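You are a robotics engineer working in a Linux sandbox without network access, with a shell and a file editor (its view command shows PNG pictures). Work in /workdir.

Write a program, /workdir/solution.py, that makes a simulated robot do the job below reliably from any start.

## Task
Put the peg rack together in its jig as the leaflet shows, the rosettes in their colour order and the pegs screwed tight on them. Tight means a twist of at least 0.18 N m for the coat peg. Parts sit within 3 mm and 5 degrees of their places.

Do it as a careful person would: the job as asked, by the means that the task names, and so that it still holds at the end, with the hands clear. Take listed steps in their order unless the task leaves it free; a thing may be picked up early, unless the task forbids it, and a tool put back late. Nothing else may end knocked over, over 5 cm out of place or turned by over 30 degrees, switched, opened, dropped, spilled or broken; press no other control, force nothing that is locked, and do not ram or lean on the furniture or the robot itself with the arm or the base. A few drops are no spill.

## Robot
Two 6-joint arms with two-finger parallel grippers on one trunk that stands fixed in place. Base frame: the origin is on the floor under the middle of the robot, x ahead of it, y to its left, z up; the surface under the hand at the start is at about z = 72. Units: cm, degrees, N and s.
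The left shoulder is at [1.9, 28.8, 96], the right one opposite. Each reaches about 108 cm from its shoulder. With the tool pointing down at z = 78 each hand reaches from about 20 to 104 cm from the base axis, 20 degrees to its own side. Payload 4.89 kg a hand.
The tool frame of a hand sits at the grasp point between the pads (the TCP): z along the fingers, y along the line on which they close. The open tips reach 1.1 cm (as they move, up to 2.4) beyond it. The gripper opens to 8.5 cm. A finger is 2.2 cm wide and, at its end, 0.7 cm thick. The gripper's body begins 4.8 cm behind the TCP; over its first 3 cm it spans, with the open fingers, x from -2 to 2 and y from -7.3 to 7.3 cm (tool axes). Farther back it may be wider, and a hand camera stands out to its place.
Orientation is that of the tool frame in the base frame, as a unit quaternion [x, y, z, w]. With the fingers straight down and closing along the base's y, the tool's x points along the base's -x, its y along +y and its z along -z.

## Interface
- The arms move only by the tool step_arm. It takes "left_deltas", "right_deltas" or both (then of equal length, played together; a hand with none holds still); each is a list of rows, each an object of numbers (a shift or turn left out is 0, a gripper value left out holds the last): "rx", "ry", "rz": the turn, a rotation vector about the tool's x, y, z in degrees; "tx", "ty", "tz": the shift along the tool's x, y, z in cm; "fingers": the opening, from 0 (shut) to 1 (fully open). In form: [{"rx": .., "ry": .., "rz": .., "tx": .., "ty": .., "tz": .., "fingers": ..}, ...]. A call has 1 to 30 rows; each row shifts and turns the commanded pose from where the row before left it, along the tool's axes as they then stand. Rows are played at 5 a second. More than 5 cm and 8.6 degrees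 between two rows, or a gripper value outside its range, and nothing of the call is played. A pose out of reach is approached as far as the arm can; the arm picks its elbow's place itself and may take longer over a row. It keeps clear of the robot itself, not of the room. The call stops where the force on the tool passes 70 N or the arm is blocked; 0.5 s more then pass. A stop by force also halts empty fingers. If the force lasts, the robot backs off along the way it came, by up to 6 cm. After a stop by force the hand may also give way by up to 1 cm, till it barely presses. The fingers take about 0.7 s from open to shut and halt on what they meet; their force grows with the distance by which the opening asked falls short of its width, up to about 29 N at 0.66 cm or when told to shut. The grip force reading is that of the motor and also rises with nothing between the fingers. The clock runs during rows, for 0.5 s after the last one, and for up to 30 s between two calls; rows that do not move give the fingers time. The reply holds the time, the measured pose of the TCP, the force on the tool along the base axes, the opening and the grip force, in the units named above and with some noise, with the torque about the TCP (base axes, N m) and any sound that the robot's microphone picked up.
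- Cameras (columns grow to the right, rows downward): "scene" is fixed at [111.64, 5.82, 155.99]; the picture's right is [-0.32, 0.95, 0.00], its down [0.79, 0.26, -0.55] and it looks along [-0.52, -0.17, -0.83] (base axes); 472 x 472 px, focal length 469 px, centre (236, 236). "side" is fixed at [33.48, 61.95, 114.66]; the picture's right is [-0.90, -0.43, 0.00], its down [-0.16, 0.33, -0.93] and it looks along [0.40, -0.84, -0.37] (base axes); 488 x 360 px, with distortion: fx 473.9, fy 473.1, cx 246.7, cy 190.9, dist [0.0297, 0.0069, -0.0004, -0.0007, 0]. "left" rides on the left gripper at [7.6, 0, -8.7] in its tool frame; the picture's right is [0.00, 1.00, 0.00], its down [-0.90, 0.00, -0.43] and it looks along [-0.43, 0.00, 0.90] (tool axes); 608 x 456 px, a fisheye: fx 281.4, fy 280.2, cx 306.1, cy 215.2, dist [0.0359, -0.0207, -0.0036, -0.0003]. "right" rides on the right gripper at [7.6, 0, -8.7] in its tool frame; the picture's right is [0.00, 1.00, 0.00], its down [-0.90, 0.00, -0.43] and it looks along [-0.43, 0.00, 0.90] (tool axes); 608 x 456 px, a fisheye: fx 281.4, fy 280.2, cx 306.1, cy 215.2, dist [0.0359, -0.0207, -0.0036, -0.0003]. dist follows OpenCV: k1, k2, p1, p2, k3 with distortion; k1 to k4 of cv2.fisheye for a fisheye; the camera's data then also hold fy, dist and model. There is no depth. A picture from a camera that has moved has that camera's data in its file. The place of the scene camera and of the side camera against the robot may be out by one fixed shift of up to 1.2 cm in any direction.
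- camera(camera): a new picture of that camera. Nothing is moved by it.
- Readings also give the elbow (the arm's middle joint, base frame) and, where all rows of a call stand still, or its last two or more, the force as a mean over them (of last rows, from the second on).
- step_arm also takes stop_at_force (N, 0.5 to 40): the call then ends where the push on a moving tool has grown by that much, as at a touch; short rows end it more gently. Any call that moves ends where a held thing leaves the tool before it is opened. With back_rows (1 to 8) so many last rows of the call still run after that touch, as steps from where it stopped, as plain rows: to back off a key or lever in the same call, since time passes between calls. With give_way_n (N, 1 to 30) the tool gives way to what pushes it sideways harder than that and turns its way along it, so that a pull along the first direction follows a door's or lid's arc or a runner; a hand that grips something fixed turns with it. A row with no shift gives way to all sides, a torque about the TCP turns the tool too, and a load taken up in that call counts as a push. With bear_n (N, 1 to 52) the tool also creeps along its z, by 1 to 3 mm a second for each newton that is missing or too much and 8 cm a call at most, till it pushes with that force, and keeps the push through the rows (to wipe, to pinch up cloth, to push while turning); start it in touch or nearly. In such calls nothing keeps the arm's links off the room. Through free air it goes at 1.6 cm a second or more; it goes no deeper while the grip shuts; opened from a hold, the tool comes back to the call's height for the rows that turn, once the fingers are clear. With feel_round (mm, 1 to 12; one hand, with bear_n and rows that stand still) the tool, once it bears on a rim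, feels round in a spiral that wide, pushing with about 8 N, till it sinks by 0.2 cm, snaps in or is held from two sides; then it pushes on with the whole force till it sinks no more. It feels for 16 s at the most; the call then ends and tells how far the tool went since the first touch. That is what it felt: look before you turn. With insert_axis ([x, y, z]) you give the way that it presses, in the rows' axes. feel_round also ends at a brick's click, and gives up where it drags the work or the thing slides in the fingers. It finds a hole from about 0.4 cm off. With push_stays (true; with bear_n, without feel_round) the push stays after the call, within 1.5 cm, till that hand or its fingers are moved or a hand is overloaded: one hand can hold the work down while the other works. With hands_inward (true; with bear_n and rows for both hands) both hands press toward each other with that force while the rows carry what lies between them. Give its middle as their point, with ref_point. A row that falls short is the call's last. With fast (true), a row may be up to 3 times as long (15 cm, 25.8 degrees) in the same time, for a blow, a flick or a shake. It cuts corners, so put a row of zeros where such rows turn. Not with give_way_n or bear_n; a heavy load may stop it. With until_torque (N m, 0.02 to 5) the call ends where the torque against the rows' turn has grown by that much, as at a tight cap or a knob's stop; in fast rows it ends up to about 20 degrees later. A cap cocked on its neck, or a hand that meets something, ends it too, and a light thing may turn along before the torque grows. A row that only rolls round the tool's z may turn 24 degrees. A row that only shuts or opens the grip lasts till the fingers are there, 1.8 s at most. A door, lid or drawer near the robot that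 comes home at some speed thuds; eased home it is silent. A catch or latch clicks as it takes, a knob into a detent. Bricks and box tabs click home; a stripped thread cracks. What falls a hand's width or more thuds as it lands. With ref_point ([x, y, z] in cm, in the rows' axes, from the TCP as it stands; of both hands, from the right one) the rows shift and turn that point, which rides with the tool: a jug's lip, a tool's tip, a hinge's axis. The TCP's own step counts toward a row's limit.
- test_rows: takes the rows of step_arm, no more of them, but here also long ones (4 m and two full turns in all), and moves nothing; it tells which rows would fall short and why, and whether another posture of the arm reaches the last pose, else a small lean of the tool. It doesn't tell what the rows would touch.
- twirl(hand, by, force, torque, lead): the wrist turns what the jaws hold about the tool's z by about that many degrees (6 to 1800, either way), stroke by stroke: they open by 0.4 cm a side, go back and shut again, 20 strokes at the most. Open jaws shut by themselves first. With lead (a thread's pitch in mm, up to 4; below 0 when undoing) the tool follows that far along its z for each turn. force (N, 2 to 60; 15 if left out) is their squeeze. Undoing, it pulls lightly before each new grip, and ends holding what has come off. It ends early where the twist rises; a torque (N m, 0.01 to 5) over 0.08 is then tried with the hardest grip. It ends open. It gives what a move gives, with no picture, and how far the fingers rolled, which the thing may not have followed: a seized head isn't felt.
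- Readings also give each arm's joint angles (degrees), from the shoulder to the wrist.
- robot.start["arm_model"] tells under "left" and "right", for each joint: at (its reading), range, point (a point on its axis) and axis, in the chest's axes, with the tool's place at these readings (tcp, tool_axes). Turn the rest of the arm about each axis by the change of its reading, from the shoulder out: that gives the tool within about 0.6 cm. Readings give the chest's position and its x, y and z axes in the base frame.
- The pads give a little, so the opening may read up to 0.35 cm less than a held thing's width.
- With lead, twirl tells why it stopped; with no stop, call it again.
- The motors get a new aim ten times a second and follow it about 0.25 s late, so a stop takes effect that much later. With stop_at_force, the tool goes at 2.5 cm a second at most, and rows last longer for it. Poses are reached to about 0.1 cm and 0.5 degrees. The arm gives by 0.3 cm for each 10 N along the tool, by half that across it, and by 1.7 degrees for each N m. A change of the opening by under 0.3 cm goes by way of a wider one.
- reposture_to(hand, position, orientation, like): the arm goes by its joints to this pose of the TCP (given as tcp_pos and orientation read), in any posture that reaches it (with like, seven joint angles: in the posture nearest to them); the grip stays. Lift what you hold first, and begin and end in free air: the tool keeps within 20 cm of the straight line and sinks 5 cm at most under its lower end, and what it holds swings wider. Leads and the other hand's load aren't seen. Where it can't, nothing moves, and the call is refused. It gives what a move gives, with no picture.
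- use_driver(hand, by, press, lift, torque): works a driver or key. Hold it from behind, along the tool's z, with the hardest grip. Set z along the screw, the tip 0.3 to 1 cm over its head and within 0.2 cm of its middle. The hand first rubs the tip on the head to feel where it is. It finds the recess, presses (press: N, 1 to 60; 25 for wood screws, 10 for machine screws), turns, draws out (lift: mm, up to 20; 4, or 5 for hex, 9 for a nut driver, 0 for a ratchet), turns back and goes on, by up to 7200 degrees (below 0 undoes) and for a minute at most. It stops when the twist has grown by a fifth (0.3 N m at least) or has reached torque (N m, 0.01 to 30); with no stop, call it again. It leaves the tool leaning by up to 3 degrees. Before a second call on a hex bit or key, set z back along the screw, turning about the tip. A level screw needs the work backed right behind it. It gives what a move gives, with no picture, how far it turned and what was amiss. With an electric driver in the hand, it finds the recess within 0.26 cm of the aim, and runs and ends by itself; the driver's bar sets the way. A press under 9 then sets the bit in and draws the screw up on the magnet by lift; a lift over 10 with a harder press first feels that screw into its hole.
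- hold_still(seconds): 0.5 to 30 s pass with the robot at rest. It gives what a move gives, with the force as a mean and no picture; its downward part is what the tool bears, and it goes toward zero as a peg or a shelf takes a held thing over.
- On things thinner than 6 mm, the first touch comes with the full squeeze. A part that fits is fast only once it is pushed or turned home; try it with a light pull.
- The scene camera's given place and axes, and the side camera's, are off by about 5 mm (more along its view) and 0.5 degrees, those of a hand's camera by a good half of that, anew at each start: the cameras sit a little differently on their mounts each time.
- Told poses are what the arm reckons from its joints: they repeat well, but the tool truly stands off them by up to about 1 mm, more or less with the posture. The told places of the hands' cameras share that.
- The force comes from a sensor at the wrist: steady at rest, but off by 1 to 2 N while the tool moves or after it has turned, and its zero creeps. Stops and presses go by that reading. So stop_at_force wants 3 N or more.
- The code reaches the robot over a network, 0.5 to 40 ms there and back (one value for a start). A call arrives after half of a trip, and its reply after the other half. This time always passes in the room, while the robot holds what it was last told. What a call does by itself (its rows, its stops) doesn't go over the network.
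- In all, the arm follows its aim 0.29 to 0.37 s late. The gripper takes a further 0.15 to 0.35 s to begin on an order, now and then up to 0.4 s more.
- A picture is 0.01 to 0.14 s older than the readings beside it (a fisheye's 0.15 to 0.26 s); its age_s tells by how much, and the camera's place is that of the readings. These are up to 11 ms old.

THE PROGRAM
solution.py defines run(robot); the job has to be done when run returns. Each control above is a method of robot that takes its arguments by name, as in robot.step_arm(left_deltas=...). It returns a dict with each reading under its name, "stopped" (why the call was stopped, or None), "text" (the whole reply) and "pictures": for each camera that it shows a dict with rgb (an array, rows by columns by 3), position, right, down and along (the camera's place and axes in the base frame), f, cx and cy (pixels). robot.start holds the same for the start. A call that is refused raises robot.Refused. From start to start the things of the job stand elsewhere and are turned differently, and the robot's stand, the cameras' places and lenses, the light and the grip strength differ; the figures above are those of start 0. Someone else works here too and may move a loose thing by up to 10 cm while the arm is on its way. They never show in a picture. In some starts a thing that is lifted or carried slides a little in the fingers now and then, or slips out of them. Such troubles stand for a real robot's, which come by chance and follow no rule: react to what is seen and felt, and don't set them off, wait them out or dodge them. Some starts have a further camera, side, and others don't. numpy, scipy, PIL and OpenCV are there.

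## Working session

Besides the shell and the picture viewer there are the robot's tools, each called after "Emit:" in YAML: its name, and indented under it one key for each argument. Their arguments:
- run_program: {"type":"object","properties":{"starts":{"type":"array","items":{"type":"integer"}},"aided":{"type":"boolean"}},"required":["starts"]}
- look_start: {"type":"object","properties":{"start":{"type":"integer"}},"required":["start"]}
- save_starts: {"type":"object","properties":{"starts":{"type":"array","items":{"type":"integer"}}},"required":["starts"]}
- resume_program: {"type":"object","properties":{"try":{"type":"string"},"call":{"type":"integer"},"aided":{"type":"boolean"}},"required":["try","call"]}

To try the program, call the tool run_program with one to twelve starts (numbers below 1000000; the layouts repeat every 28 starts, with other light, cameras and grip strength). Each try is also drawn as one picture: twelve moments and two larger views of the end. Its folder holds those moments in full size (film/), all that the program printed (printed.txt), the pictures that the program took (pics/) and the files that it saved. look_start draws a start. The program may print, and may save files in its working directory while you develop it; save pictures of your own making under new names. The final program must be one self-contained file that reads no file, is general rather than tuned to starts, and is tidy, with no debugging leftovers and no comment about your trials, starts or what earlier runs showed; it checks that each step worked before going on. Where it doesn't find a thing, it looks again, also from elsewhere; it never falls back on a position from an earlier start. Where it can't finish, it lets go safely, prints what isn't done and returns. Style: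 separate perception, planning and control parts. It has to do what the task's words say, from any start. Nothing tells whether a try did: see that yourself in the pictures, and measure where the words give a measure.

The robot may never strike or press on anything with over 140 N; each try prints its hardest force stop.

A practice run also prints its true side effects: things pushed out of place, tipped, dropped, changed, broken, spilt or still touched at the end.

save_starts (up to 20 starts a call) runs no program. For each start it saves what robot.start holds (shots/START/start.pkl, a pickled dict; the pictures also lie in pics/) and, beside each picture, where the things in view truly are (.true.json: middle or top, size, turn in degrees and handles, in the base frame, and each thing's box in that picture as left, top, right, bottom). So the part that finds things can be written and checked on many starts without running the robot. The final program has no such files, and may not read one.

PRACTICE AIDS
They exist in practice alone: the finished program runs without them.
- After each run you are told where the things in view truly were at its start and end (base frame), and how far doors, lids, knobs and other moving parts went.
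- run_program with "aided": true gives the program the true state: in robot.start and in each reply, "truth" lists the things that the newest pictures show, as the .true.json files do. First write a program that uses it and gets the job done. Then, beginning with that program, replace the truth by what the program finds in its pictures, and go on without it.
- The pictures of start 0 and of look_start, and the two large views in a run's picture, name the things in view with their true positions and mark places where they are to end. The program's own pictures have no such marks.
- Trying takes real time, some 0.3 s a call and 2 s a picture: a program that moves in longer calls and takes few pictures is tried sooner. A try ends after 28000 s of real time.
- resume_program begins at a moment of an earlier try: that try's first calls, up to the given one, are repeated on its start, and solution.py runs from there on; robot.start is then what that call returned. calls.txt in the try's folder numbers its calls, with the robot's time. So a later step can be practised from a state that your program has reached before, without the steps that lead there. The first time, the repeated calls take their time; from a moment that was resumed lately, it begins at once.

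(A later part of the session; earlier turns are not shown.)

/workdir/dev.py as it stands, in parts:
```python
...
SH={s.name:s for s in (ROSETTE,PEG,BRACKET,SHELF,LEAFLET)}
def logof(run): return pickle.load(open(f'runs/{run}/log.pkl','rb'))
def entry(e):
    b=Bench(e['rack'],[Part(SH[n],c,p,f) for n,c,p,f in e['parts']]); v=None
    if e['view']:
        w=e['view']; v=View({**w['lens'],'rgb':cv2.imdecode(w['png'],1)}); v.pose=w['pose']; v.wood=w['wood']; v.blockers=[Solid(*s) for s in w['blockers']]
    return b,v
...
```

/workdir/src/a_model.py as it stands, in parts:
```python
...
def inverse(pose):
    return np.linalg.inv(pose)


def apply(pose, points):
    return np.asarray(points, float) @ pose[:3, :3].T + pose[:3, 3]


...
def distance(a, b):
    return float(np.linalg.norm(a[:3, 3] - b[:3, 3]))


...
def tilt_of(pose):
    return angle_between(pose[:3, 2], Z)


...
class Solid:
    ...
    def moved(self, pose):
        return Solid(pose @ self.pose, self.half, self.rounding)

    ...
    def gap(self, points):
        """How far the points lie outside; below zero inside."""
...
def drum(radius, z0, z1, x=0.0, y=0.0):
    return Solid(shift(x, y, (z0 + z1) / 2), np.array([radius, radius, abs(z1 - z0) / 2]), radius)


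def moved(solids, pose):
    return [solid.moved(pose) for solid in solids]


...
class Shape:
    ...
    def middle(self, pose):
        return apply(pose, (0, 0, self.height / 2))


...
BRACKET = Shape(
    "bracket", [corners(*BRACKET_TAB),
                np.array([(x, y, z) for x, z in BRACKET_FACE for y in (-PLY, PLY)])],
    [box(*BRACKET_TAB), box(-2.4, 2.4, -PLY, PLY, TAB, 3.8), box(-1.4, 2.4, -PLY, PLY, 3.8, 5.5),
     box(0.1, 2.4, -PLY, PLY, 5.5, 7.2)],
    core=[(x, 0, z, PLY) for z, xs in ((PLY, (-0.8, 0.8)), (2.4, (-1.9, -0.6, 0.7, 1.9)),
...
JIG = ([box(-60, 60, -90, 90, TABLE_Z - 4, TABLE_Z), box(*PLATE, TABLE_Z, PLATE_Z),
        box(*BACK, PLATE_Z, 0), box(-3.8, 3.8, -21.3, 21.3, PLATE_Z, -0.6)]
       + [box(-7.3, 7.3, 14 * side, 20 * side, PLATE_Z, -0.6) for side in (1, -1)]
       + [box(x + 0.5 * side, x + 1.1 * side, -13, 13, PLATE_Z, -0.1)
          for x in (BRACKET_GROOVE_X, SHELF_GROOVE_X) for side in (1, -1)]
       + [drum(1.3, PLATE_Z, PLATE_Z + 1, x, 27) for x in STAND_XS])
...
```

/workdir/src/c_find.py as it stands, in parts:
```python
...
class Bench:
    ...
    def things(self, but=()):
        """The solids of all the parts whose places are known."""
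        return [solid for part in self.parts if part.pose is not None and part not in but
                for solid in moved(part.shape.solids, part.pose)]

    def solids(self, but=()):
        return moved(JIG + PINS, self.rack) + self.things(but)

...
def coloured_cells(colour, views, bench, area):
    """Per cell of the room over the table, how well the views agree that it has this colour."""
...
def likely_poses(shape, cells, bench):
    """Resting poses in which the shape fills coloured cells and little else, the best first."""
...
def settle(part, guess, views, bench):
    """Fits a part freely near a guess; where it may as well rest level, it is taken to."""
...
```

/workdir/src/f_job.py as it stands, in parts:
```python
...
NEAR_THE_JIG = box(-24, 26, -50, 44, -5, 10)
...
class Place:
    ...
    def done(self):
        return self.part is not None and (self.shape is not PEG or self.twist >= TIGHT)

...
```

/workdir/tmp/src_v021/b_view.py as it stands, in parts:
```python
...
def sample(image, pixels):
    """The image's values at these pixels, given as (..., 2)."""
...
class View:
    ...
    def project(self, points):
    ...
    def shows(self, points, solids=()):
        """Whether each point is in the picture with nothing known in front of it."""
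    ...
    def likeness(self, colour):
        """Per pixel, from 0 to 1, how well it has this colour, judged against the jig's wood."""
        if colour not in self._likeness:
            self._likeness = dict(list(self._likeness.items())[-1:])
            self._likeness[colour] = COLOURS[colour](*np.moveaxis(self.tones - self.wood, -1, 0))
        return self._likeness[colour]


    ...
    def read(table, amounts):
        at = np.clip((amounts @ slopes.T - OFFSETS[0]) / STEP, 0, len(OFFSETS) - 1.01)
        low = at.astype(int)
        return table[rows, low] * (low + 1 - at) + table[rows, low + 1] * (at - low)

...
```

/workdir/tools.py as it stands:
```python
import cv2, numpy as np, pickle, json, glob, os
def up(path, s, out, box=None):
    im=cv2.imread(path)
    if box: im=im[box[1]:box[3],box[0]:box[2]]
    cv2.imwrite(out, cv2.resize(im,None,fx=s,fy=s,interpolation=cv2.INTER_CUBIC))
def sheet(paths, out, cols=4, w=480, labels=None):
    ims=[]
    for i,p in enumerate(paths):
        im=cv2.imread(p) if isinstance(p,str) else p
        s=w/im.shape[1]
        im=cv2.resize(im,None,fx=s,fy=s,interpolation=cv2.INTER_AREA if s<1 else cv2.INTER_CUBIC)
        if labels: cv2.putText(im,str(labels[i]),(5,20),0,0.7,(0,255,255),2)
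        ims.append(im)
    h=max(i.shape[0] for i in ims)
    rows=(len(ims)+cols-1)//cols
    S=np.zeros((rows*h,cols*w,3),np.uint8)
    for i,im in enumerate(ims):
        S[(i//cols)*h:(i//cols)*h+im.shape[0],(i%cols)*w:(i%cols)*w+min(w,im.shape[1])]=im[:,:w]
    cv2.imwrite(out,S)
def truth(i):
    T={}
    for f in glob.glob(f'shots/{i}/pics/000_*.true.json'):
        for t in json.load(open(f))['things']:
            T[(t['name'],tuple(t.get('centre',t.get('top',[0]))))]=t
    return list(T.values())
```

```bash
cd /workdir && cat > t_sep.py <<'E'
exec(open('dev.py').read())
def note(*a,**k): pass
shape=SH[sys.argv[1]]; out=[]
def fill(part,pose,views,b):
    views=sorted(views,key=lambda v:distance(v.pose,pose))[:6]
    c=np.array(part.shape.core); c=c[c[:,2]>1] if part.shape is BRACKET else c
    P=apply(pose,c[:,:3]); S=b.solids(but=[part])
    seen=np.array([v.shows(P,S) for v in views]); like=np.array([sample(v.likeness(part.colour),v.project(P)) for v in views])
    return (seen*like).sum()/(seen.sum()+1), int((seen.mean(1)>.3).sum())
for run in sorted(glob.glob('runs/02[02]*')+glob.glob('runs/015_start104')+glob.glob('runs/018_start202')):
    L=logof(run[5:]); done=[]
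    for i,e in enumerate(L):
        if e['tag']!='trouble': continue
        for W in (L[i+1:i+4],L[i+4:i+14]):
            if len(W)<3 or any(w['tag']!='look' or any(a[4] is not None for a in w['arms'].values()) for w in W): continue
            if not any(p[0]==shape.name and p[2] is None for p in W[-1]['parts']): continue
            E=[entry(w) for w in W]; b=E[-1][0]; V=[v for _,v in E]
            known=[p.middle for p in b.parts if p.shape is shape and p.pose is not None]
            T={tuple(np.round(t['centre'],1)):t for w in W for t in w['truth'] if shape.name in t['name'] and all(np.linalg.norm(t['centre']-k)>1.5 for k in known)}
            key=(len(W),tuple(sorted(T)))
            if key in done or not T: continue
            done.append(key); p=[p for p in b.parts if p.shape is shape and p.pose is None][0]
            c=apply(inverse(b.rack),list(T)[0])
            G=likely_poses(shape,coloured_cells(p.colour,V,b,(drum(17,-5,10,*c[:2]) if len(W)==3 else NEAR_THE_JIG).moved(b.rack)),b)
            R=[]
            for g in G:
                pose,s=settle(p,g,V,b); core=apply(pose,np.array(shape.core)[:,:3])
                if s<.18 or min(so.gap(core).min() for so in moved(JIG,b.rack)+b.things())<=0: continue
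                d=min((np.linalg.norm(shape.middle(pose)-t['centre']),abs(t['tilt']-tilt_of(pose))) for t in T.values())
                R.append(('T' if d[0]<.4 and d[1]<9 else 'n' if d[0]<3 else 'F',s,*fill(p,pose,V,b)))
            print(run[5:],W[-1]['n'],len(W),np.round(c),*[k+':%.2f/%.2f/%d'%max([r[1:] for r in R if r[0]==k]) for k in 'TnF' if any(r[0]==k for r in R)],flush=True)
E
export OMP_NUM_THREADS=1; (python3 t_sep.py peg > tmp/x1.txt 2>&1 &); python3 t_sep.py bracket; cat tmp/x1.txt
```

```text
020_start282 295 3 [-10. -14.  -0.] T:0.36/0.97/3 n:0.28/0.88/3
020_start282 310 10 [-10. -14.  -0.] T:0.31/0.99/6 n:0.22/0.92/6
020_start286 357 3 [-12.  18.   1.] T:0.43/0.95/1 n:0.35/0.95/3
020_start286 372 10 [-12.  18.   1.] T:0.35/0.96/6 n:0.26/0.90/6 F:0.23/0.88/5
020_start294 424 3 [-2. 16.  4.] T:0.49/0.96/3 n:0.42/0.96/3 F:0.19/0.70/3
020_start297 345 3 [ -7. -18.  -0.] T:0.32/0.97/3 n:0.20/0.89/3
020_start297 360 10 [ -7. -18.  -0.] T:0.29/0.99/6 n:0.19/0.95/6
022_start400 98 3 [ -9. -11.   2.] T:0.31/0.90/3 n:0.27/0.91/3
022_start401 38 3 [-12.  15.  -0.] T:0.27/0.83/3 n:0.24/0.88/3
022_start401 56 10 [-12.  15.  -0.] T:0.29/0.93/6 n:0.22/0.89/6
022_start401 111 3 [-8.  8. -1.] n:0.26/0.92/3
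022_start401 129 10 [-8.  8. -1.] n:0.24/0.92/6
022_start401 192 3 [-8.  8. -1.] n:0.29/0.97/3
022_start401 300 3 [-18.  -6.  -2.] T:0.41/0.97/3 n:0.30/0.90/3
022_start402 37 3 [-3. 16.  0.] T:0.45/0.97/3 n:0.32/0.92/3
022_start402 52 3 [-7. -2.  0.] T:0.32/0.97/3 n:0.22/0.89/3 F:0.19/0.97/3
022_start402 68 3 [-12.  -9.   2.] T:0.41/0.97/3 n:0.36/0.96/3 F:0.22/0.90/3
022_start402 152 3 [-7. -2. -0.] T:0.34/0.97/3 n:0.21/0.91/3
022_start402 188 10 [-7. -2. -0.] T:0.30/0.97/5 n:0.20/0.94/6
022_start403 37 3 [-3. 16.  0.] T:0.43/0.97/3 n:0.30/0.90/3
022_start403 52 3 [ 2. 10.  0.] T:0.46/0.97/3 n:0.28/0.92/3 F:0.21/0.88/3
022_start403 68 3 [-12. -14.   1.] T:0.33/0.97/3 n:0.23/0.94/3 F:0.23/0.74/3
022_start404 38 3 [-12.   3.   1.] n:0.21/0.83/3
022_start404 53 10 [-12. -15.   1.] T:0.36/0.95/5 n:0.29/0.92/5
022_start404 78 3 [-12.   3.   1.] T:0.37/0.94/3 n:0.28/0.91/3 F:0.23/0.79/3
022_start404 110 10 [-12.   3.   1.] T:0.26/0.83/5
022_start405 37 3 [-1. 21.  0.] T:0.46/0.97/3 n:0.24/0.95/3
022_start405 52 10 [-1. 21.  0.] n:0.27/0.92/6
022_start405 82 3 [-1. 21.  0.] T:0.43/0.95/3 n:0.27/0.97/3 F:0.18/0.82/2
022_start405 98 3 [-1. 21.  0.] n:0.24/0.84/2 F:0.19/0.77/2
022_start406 52 3 [-1. 21.  0.] n:0.29/0.97/3
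022_start406 67 10 [-1. 21.  0.] n:0.21/0.86/6
022_start406 97 3 [-1. 21.  0.] T:0.39/0.92/3 n:0.19/0.57/3
022_start406 131 3 [-1. 22.  0.] n:0.20/0.88/3 F:0.18/0.76/3
022_start406 149 10 [-1. 22.  0.] T:0.33/0.98/6 n:0.24/0.91/6
022_start407 38 3 [-12.   3.   1.]
022_start407 53 10 [-12. -14.   1.] T:0.35/0.96/5 n:0.28/0.91/6 F:0.20/0.80/5
022_start407 75 10 [-12.   3.   1.] T:0.25/0.97/5
022_start407 312 5 [-12.   3.   1.] T:0.27/0.87/5 F:0.25/0.84/2
015_start104 197 3 [ -7. -11.   0.] T:0.35/0.88/3 n:0.19/0.85/3 F:0.19/0.78/3
018_start202 143 3 [-10. -45.  -1.] T:0.54/0.97/3 n:0.20/0.75/3 F:0.19/0.86/3
018_start202 158 10 [-10. -45.  -1.] T:0.56/0.97/3 n:0.22/0.84/4 F:0.20/0.77/3
020_start280 128 3 [-34. -19. -73.]
020_start280 143 10 [-34. -19. -73.] F:0.21/0.95/4
020_start282 128 3 [-7. -1.  1.] T:0.39/0.90/3
020_start284 141 3 [ -8. -10.   0.] T:0.26/0.73/3 n:0.23/0.72/3
020_start284 156 10 [ -8. -10.   0.] T:0.26/0.69/6
020_start284 383 3 [-9. -9. -1.]
020_start284 398 10 [-9. -9. -1.] T:0.24/0.74/6
020_start286 130 3 [-11. -18.  -1.] T:0.27/0.95/2 n:0.25/0.96/2
020_start286 145 10 [-11. -18.  -1.] T:0.36/0.89/6 F:0.22/0.96/4
020_start286 307 3 [ -8. -24.   1.] T:0.41/0.81/3
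020_start294 157 3 [ -1. -28.   1.] T:0.40/0.89/3
020_start294 223 3 [  3. -12.   3.] T:0.44/0.94/2 n:0.18/0.87/2
020_start294 238 10 [  3. -12.   3.] T:0.34/0.90/6
020_start294 356 3 [-15.  -7.   1.] T:0.31/0.89/3
020_start297 141 3 [-12. -21.   1.]
020_start297 156 10 [-12. -21.   1.] T:0.39/0.89/6
```

```bash
cd /workdir && wc -l src/*.py && cat src/a_model.py src/b_view.py
```

```text
  265 src/a_model.py
  187 src/b_view.py
  391 src/c_find.py
  337 src/d_plan.py
  188 src/e_control.py
  455 src/f_job.py
   41 src/z_dev.py
 1864 total
"""Assembles the peg rack: rosettes, pegs, brackets and shelf, in the leaflet's order.

The file has five parts: geometry, perception, planning, control and the job itself.
Lengths are in cm, angles in degrees, and a pose is a 4 x 4 matrix in the base frame.
"""
import itertools
from dataclasses import dataclass, field
from functools import cached_property, lru_cache

import cv2
import numpy as np
from scipy.ndimage import gaussian_filter1d, uniform_filter1d
from scipy.spatial.transform import Rotation


class Trouble(Exception):
    """A step did not work out; the message says how."""


# ======================================================================================
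# Geometry: poses, and the shapes of the kit, the jig and the hand
# ======================================================================================

X, Y, Z = np.eye(3)


def shift(x=0.0, y=0.0, z=0.0):
    pose = np.eye(4)
    pose[:3, 3] = x, y, z
    return pose


def turn(axis, degrees=1.0):
    pose = np.eye(4)
    pose[:3, :3] = cv2.Rodrigues(np.asarray(axis, float) * np.radians(degrees))[0]
    return pose


def pose_of(position, axes):
    """The pose at this position whose x, y and z axes are given."""
    return shift(*position) @ turn(Rotation.from_matrix(np.transpose(axes)).as_rotvec(degrees=True))


def inverse(pose):
    return np.linalg.inv(pose)


def apply(pose, points):
    return np.asarray(points, float) @ pose[:3, :3].T + pose[:3, 3]


def attitude(pose):
    """The pose's turn without its shift."""
    return shift(*-pose[:3, 3]) @ pose


def turn_vector(pose):
    return Rotation.from_matrix(pose[:3, :3]).as_rotvec(degrees=True)


def angle_of(pose):
    return float(np.linalg.norm(turn_vector(pose)))


def nudge(six):
    """The pose that a shift and a turn vector make."""
    return shift(*six[:3]) @ turn(six[3:])


def unit(vectors):
    return vectors / (np.linalg.norm(vectors, axis=-1, keepdims=True) + 1e-12)


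def distance(a, b):
    return float(np.linalg.norm(a[:3, 3] - b[:3, 3]))


def angle_between(a, b):
    return float(np.degrees(np.arctan2(np.linalg.norm(np.cross(a, b)), np.dot(a, b))))


def swing(a, b):
    """The turn vector of the shortest turn from direction a to direction b."""
    return unit(np.cross(a, b)) * angle_between(a, b)


def tilt_of(pose):
    return angle_between(pose[:3, 2], Z)


def wrapped(degrees):
    return (degrees + 180.0) % 360.0 - 180.0


@dataclass
class Solid:
    """A box about the origin of `pose`, its upright edges rounded with radius `rounding`."""
    pose: np.ndarray
    half: np.ndarray
    rounding: float = 0.0

    def moved(self, pose):
        return Solid(pose @ self.pose, self.half, self.rounding)

    def local(self, points):
        return (points - self.pose[:3, 3]) @ self.pose[:3, :3]

    def gap(self, points):
        """How far the points lie outside; below zero inside."""
        over = np.abs(self.local(points)) - self.half
        flat = over[..., :2] + self.rounding
        side = (np.linalg.norm(np.maximum(flat, 0), axis=-1) + np.minimum(flat.max(-1), 0)
                - self.rounding)
        top = over[..., 2]
        return (np.hypot(np.maximum(side, 0), np.maximum(top, 0))
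                + np.minimum(np.maximum(side, top), 0))

    def hides(self, eye, points):
        """Whether the solid stands between the eye and each point."""
        start = self.local(eye)
        way = self.local(points) - start + 1e-9
        low, high = (-self.half - start) / way, (self.half - start) / way
        enters, leaves = np.minimum(low, high).max(-1), np.maximum(low, high).min(-1)
        short_of_point = (1 - enters) * np.linalg.norm(way, axis=-1)
        return (enters < leaves) & (leaves > 0) & (short_of_point > 0.3)

    def skin(self, spacing):
        """Points all over the surface."""
        ticks = [np.linspace(-h, h, int(np.ceil(2 * h / spacing)) + 1) for h in self.half]
        points = lattice(*ticks).reshape(-1, 3)
        points = points[(np.abs(points) > self.half - 1e-6).any(1)]
        inner = self.half[:2] - self.rounding
        core = np.clip(points[:, :2], -inner, inner)
        rest = points[:, :2] - core
        points[:, :2] = core + unit(rest) * np.minimum(np.hypot(*rest.T), self.rounding)[:, None]
        return apply(self.pose, points)


def lattice(*ticks):
    return np.stack(np.meshgrid(*ticks, indexing="ij"), -1).astype(float)


def box(x0, x1, y0, y1, z0, z1):
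    low, high = np.array([x0, y0, z0]), np.array([x1, y1, z1])
    return Solid(shift(*(low + high) / 2), np.abs(high - low) / 2)


def drum(radius, z0, z1, x=0.0, y=0.0):
    return Solid(shift(x, y, (z0 + z1) / 2), np.array([radius, radius, abs(z1 - z0) / 2]), radius)


def moved(solids, pose):
    return [solid.moved(pose) for solid in solids]


def turned(*profile):
    """The corners of a convex turned piece with these (height, radius) rings."""
    angles = np.linspace(0, 2 * np.pi, 32, endpoint=False)
    return np.array([(r * np.cos(a), r * np.sin(a), h) for h, r in profile for a in angles])


def corners(x0, x1, y0, y1, z0, z1):
    return lattice((x0, x1), (y0, y1), (z0, z1)).reshape(-1, 3)


def attitudes(axis, tilts, yaw_step):
    return [turn(Z, yaw) @ turn(axis, tilt) for tilt in tilts for yaw in range(0, 360, yaw_step)]


@dataclass(eq=False)
class Shape:
    """A kind of thing, standing upright on its origin."""
    name: str
    pieces: list  # convex sets of corners, which make its outline
    solids: list  # its bulk
    core: list = ()  # balls (x, y, z, radius) inside it
    attitudes: list = ()  # the ways in which it may be found standing or lying
    round: bool = False
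    drop: float = 0.0  # from how high it may be let go

    @cached_property
    def height(self):
        return max(piece[:, 2].max() for piece in self.pieces)

    @cached_property
    def skin(self):
        return np.concatenate([solid.skin(0.8) for solid in self.solids])

    def middle(self, pose):
        return apply(pose, (0, 0, self.height / 2))


PLY, TAB = 0.45, 1.4  # half the thickness of the plywood, and the depth of its tabs
HEAD, SHANK = 2.8, 1.75  # the widths of a peg
SHELF_BOXES = [(-PLY, PLY, -19.5, 19.5, TAB, 8.4), (-PLY, PLY, 6.4, 12.4, 0, TAB),
               (-PLY, PLY, -12.4, -6.4, 0, TAB)]
BRACKET_TAB = (-1.3, 1.3, -PLY, PLY, 0, TAB)
BRACKET_FACE = ((-2.4, TAB), (2.4, TAB), (2.4, 7.2), (1.15, 7.2), (-2.4, 2.85))
SHEET, SHEET_LEAN, SHEET_FOOT = (0, 0.3, -21, 21, 0, 29.7), 22, 0.73
SHEET_ROSETTES = np.array([(0, 8.05, 20.1), (0, 6.4, 19.7), (0, 4.2, 19.15), (0, 2.55, 18.7)])

ROSETTE = Shape(
    "rosette", [turned((0, 1.8), (0.8, 1.8))], [drum(1.8, 0, 0.8)],
    core=[(*point, 0.4) for point in turned((0.4, 1.25))[::4]],
    attitudes=[shift()] + attitudes(X, (20, 45, 80), 30), round=True, drop=0.5)
PEG = Shape(
    "peg", [turned((0, 0.9), (3.4, 0.82)), turned((3.4, 0.82), (4.1, 1.4), (5.2, 1.4), (5.6, 1.2))],
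    [drum(0.9, 0, 3.7), drum(1.4, 3.7, 5.6)],
    core=[(0, 0, z, 0.85) for z in (0.85, 1.5, 2.2, 2.9, 3.6, 4.75)]
    + [(*point, 0.6) for point in turned((4.6, 0.8))[::4]],
    attitudes=[shift(), turn(X, 180)] + attitudes(X, (65, 83, 97, 115), 20), round=True)
BRACKET = Shape(
    "bracket", [corners(*BRACKET_TAB),
                np.array([(x, y, z) for x, z in BRACKET_FACE for y in (-PLY, PLY)])],
    [box(*BRACKET_TAB), box(-2.4, 2.4, -PLY, PLY, TAB, 3.8), box(-1.4, 2.4, -PLY, PLY, 3.8, 5.5),
     box(0.1, 2.4, -PLY, PLY, 5.5, 7.2)],
    core=[(x, 0, z, PLY) for z, xs in ((PLY, (-0.8, 0.8)), (2.4, (-1.9, -0.6, 0.7, 1.9)),
                                       (3.5, (-1.3, 0.3, 1.9)), (4.6, (-0.4, 0.8, 1.9)),
                                       (5.7, (0.6, 1.9)), (6.7, (1.7,))) for x in xs],
    attitudes=attitudes(X, (0, 60, 90, -60, -90), 15) + attitudes(Y, (90, -40, -129), 15)
    + [flat @ turn(Z, prop) for flat in attitudes(X, (90, -90), 15) for prop in (28, -28)],
    drop=0.6)
SHELF = Shape("shelf", [corners(*b) for b in SHELF_BOXES], [box(*b) for b in SHELF_BOXES],
              core=[(0, y, z, PLY) for y in (-11.9, -6.9, 6.9, 11.9) for z in (PLY, 2, 4)])
LEAFLET = Shape("leaflet", [corners(*SHEET)], [box(0, 3, -21.3, 21.3, -0.8, 30)])

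# The rack's frame lies in the middle of the back's upper face: x toward the shelf, z up.
TABLE_GUESS = 72.0
TABLE_Z, PLATE_Z = -2.7, -1.8
BACK = (-6.0, 6.0, -20.0, 20.0)
PLATE = (-15.5, 11.5, -32.0, 32.0)
STUD_X, STUD_YS, STUD_TOP = -2.8, (13.5, 5.5, -5.5, -13.5), 1.8
BRACKET_X, BRACKET_YS = 1.25, (18.0, 0.0, -18.0)
SHELF_X = 4.2
BRACKET_GROOVE_X, SHELF_GROOVE_X = -12.0, 9.8
STAND_XS = (-11, -5, 1, 7)
JIG = ([box(-60, 60, -90, 90, TABLE_Z - 4, TABLE_Z), box(*PLATE, TABLE_Z, PLATE_Z),
        box(*BACK, PLATE_Z, 0), box(-3.8, 3.8, -21.3, 21.3, PLATE_Z, -0.6)]
       + [box(-7.3, 7.3, 14 * side, 20 * side, PLATE_Z, -0.6) for side in (1, -1)]
       + [box(x + 0.5 * side, x + 1.1 * side, -13, 13, PLATE_Z, -0.1)
          for x in (BRACKET_GROOVE_X, SHELF_GROOVE_X) for side in (1, -1)]
       + [drum(1.3, PLATE_Z, PLATE_Z + 1, x, 27) for x in STAND_XS])
PINS = ([drum(0.3, 0, STUD_TOP, STUD_X, y) for y in STUD_YS]
        + [drum(0.25, PLATE_Z, PLATE_Z + 1.1, x, -27) for x in STAND_XS])

DOWN = turn(Y, 180)
FULL_OPENING = 8.5
FINGER_ROOM = 1.8  # how much wider than a part the fingers open to go round it
HALF_FINGER = 1.1
HAND_CAMERA = (7.6, 0, -8.7)


def tip_reach(opening):
    """How far the fingertips reach beyond the TCP."""
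    return float(np.interp(opening, (0, 3.6, 5.0, 7.0, 8.5), (2.38, 2.3, 2.1, 1.65, 1.1)))


def hand_solids(opening):
    """The hand in the tool frame, in order: two fingers, their links, body, camera and wrist."""
    pad, tip = opening / 2, tip_reach(opening)
    fingers = [box(-HALF_FINGER, HALF_FINGER, s * pad, s * (pad + 0.8), tip - 3.9, tip) for s in (1, -1)]
    knuckles = [box(-2, 2, s * (pad + 0.1), s * (pad + 3.1), tip - 7, tip - 3.9) for s in (1, -1)]
    return fingers + knuckles + [box(-2, 2, -6.6, 6.6, -9, -4.8), drum(3.8, -14, -7.5),
                                 box(-5.5, -3, -2, 2, -12.5, -8.5), box(3, 9.8, -2.2, 2.2, -13, -8),
                                 drum(5, -29, -14)]


# ======================================================================================
# Perception: pictures, and fitting outlines to the edges in them
# ======================================================================================

def sample(image, pixels):
    """The image's values at these pixels, given as (..., 2)."""
    flat = np.clip(pixels, -9, 9999).astype(np.float32).reshape(-1, 2)
    padded = np.resize(flat, (-(-len(flat) // 1024), 1024, 2))
    values = cv2.remap(image, padded, None, cv2.INTER_LINEAR, borderMode=cv2.BORDER_REPLICATE)
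    values = values.reshape(-1, *image.shape[2:])[:len(flat)]
    return values.reshape(*pixels.shape[:-1], *image.shape[2:])


def ramp(values, zero, one):
    return np.clip((values - zero) / (one - zero), 0, 1)


def blur(image, width):
    return cv2.GaussianBlur(np.float32(image), (0, 0), width)


class View:
    """A picture with its lens, its camera's pose, and the solids known to be in front of it."""

    def __init__(self, picture):
        self.lens = picture
        self.rgb = np.asarray(picture["rgb"], np.uint8)
        self.pose = pose_of(picture["position"], [picture[k] for k in ("right", "down", "along")])
        self.blockers = []
        self.wood = np.zeros(3, np.float32)
        self._likeness = {}

    def project(self, points):
        x, y, z = np.moveaxis((points - self.pose[:3, 3]) @ self.pose[:3, :3], -1, 0)
        lens, aside = self.lens, np.hypot(x, y) + 1e-9
        angle = np.minimum(np.arctan2(aside, z), 1.4)
        if lens.get("model") == "fisheye":
            radius = angle * np.polyval([*lens["dist"][::-1], 1], angle ** 2)
        else:
            k1, k2 = lens.get("dist", (0, 0))[:2]
            radius = np.tan(angle) * np.polyval([k2, k1, 1], np.minimum(np.tan(angle), 1) ** 2)
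        return np.stack([lens["cx"] + lens["f"] * x * radius / aside,
                         lens["cy"] + lens.get("fy", lens["f"]) * y * radius / aside], -1)

    def shows(self, points, solids=()):
        """Whether each point is in the picture with nothing known in front of it."""
        eye, pixels = self.pose[:3, 3], self.project(points)
        seen = ((pixels > 4) & (pixels < np.array(self.rgb.shape[1::-1]) - 5)).all(-1)
        seen &= unit(points - eye) @ self.pose[:3, 2] > np.cos(1.03)
        for solid in (*self.blockers, *solids):
            seen[seen] = ~solid.hides(eye, points[seen])
        return seen

    @cached_property
    def tones(self):
        """Per pixel, as logarithms: brightness, redness and yellowness."""
        r, g, b = np.moveaxis(np.log(blur(self.rgb, 0.7) + 6), -1, 0)
        return np.dstack([(r + g) / 2, r - g, g - b - 1.05 * (r - g)])

    @cached_property
    def edges(self):
        """Per pixel, the products xx, xy and yy of the gradients, about one on a clear edge."""
        r, g, b = np.moveaxis(blur(self.rgb, 0.8) + 30, -1, 0)
        levels = np.dstack([(r + g) / 2, np.log(r / g), np.log(g / b)])
        gx, gy = (cv2.Scharr(levels, -1, *order, scale=1 / 32) for order in ((1, 0), (0, 1)))
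        for gradient in (gx, gy):
            gradient[..., 0] /= blur(levels[..., 0], 4)
        products = np.dstack([(gx * gx).sum(2), (gx * gy).sum(2), (gy * gy).sum(2)])
        strongest = blur(cv2.dilate(np.sqrt(products[..., 0] + products[..., 2]), np.ones((7, 7))), 1)
        return products / (strongest[..., None] + 0.015) ** 2

    def likeness(self, colour):
        """Per pixel, from 0 to 1, how well it has this colour, judged against the jig's wood."""
        if colour not in self._likeness:
            self._likeness = dict(list(self._likeness.items())[-1:])
            self._likeness[colour] = COLOURS[colour](*np.moveaxis(self.tones - self.wood, -1, 0))
        return self._likeness[colour]


COLOURS = {
    "wood": lambda light, red, yellow: ramp(yellow + red + 0.11 * light, -0.14, -0.07),
    "dark": lambda light, red, yellow: ramp(yellow + red + 0.11 * light, -0.07, -0.14),
    "paper": lambda light, red, yellow: ramp(light, -1.0, -0.5) * ramp(yellow + red, 0, -0.08),
    "peg": lambda light, red, yellow: (ramp(yellow + 0.33 * red + 0.04 * light, 0.025, 0.06)
                                       * ramp(yellow - 0.2 * red, 0.2, 0.12) * ramp(red, 0.5, 0.4)),
    "ply": lambda light, red, yellow: (ramp(yellow + 0.04 * light, 0.03, 0.07)
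                                       * ramp(yellow - 0.7 * red, 0.3, 0.22)),
    "yellow": lambda light, red, yellow: ramp(yellow, 0.2, 0.35) * ramp(red, -0.3, -0.15),
    "red": lambda light, red, yellow: ramp(red, 0.2, 0.4) * ramp(yellow, -0.2, -0.4),
    "green": lambda light, red, yellow: ramp(red, -0.2, -0.35) * ramp(yellow, 0.25, 0.45),
    "blue": lambda light, red, yellow: ramp(yellow + red, -0.25, -0.4) * ramp(red, -0.1, -0.2),
}

STEP = 0.5
OFFSETS = np.arange(-48, 48 + STEP, STEP)  # pixels across an outline at which edges are sought


def along_loop(loop, spacing):
    """Evenly spaced points round a closed line, and its direction at each."""
    steps = np.roll(loop, -1, 0) - loop
    lengths = np.linalg.norm(steps, axis=1)
    ends = np.cumsum(lengths)
    marks = np.arange(spacing / 2, ends[-1], spacing)
    side = np.searchsorted(ends, marks)
    tangents = unit(steps[side])
    return loop[side] + tangents * (marks - ends[side] + lengths[side])[:, None], tangents


def rim(rectangle, z, spacing):
    x0, x1, y0, y1 = rectangle
    return along_loop(np.array([(x0, y0, z), (x1, y0, z), (x1, y1, z), (x0, y1, z)]), spacing)


def outline(shape, pose, eye):
    """Points on the shape's outline as the eye sees it, anticlockwise, and its direction at each."""
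    ahead = unit(pose[:3, 3] - eye)
    across = turn(swing(-Z, ahead))[:3, :2]

    def flatten(points):
        return (points - eye) @ across / ((points - eye) @ ahead)[:, None]

    pieces = [apply(pose, piece) for piece in shape.pieces]
    loops = [p[cv2.convexHull(np.float32(1000 * flatten(p)), returnPoints=False)[:, 0]]
             for p in pieces]
    spacing = sum(np.linalg.norm(loop - np.roll(loop, 1, 0), axis=1).sum() for loop in loops) / 120
    found = []
    for loop in loops:
        points, tangents = along_loop(loop, spacing)
        beside = flatten(points + 0.06 * unit(np.cross(points - eye, tangents)))
        free = np.ones(len(points), bool)
        for other in (flatten(other) for other in loops if other is not loop):
            side, toward = np.roll(other, -1, 0) - other, beside[:, None] - other
            free &= (side[:, 0] * toward[..., 1] < side[:, 1] * toward[..., 0]).any(1)
        found.append(np.hstack([points, tangents])[free])
    return np.hsplit(np.concatenate(found), 2)


def probe(view, points, tangents, colour, motions):
    """Looks across an outline for the edge of something of this colour.

    Returns how many pixels each of the small motions shifts each point outward, and per point
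    and offset the support for such an edge.
    """
    pixels = view.project(points)
    tx, ty = unit(view.project(points + 0.02 * tangents) - pixels).T
    outward = np.stack([-ty, tx], -1)
    slopes = [((view.project(apply(m, points)) - pixels) * outward).sum(1) for m in motions]
    track = pixels[:, None] + OFFSETS[:, None] * outward[:, None]
    xx, xy, yy = sample(view.edges, track).T
    crossing = np.abs(xx * ty * ty - 2 * xy * tx * ty + yy * tx * tx)
    strength = np.maximum(np.sqrt(crossing) - np.sqrt(np.abs(xx + yy - crossing)), 0).T
    like = uniform_filter1d(sample(view.likeness(colour), track), 5)
    inside, outside = np.roll(like, 5, 1), np.roll(like, -5, 1)
    return np.stack(slopes, 1), strength * (0.15 + 0.85 * inside) * (1 - 0.4 * outside)


def best_match(slopes, support, weight):
    """The likeliest amounts of the motions, in standard deviations, and each point's support."""
    rows, count = np.arange(len(support)), slopes.shape[1]

    def read(table, amounts):
        at = np.clip((amounts @ slopes.T - OFFSETS[0]) / STEP, 0, len(OFFSETS) - 1.01)
        low = at.astype(int)
        return table[rows, low] * (low + 1 - at) + table[rows, low + 1] * (at - low)

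    def best(table, amounts, keep):
        merit = weight * read(table, amounts).sum(1) - 0.5 * (amounts ** 2).sum(1)
        return amounts[np.argsort(-merit)[:keep]]

    def widened(width, order=0):
        gain = np.hypot(1, width) / STEP ** order
        return gain * gaussian_filter1d(support, width / STEP, order=order, mode="constant")

    width = np.clip(np.median(np.linalg.norm(slopes, axis=1)) / 4, 1, 4)
    amounts = best(widened(width), np.random.default_rng(0).normal(size=(1000, count)), 10)
    amounts = np.vstack([amounts, np.zeros(count)])
    for width in np.geomspace(width, 0.7, 4):
        level, pull = widened(width), widened(width, 1)
        for _ in range(4):
            grip = weight * read(level, amounts) / (width ** 2 + 0.5)
            stiffness = (slopes.T * grip[:, None]) @ slopes + np.eye(count)
            force = weight * read(pull, amounts) @ slopes - amounts
            amounts = amounts + np.linalg.solve(stiffness, force[..., None])[..., 0]
    amounts = best(support, amounts, 1)
    return amounts[0], read(support, amounts)[0]
```

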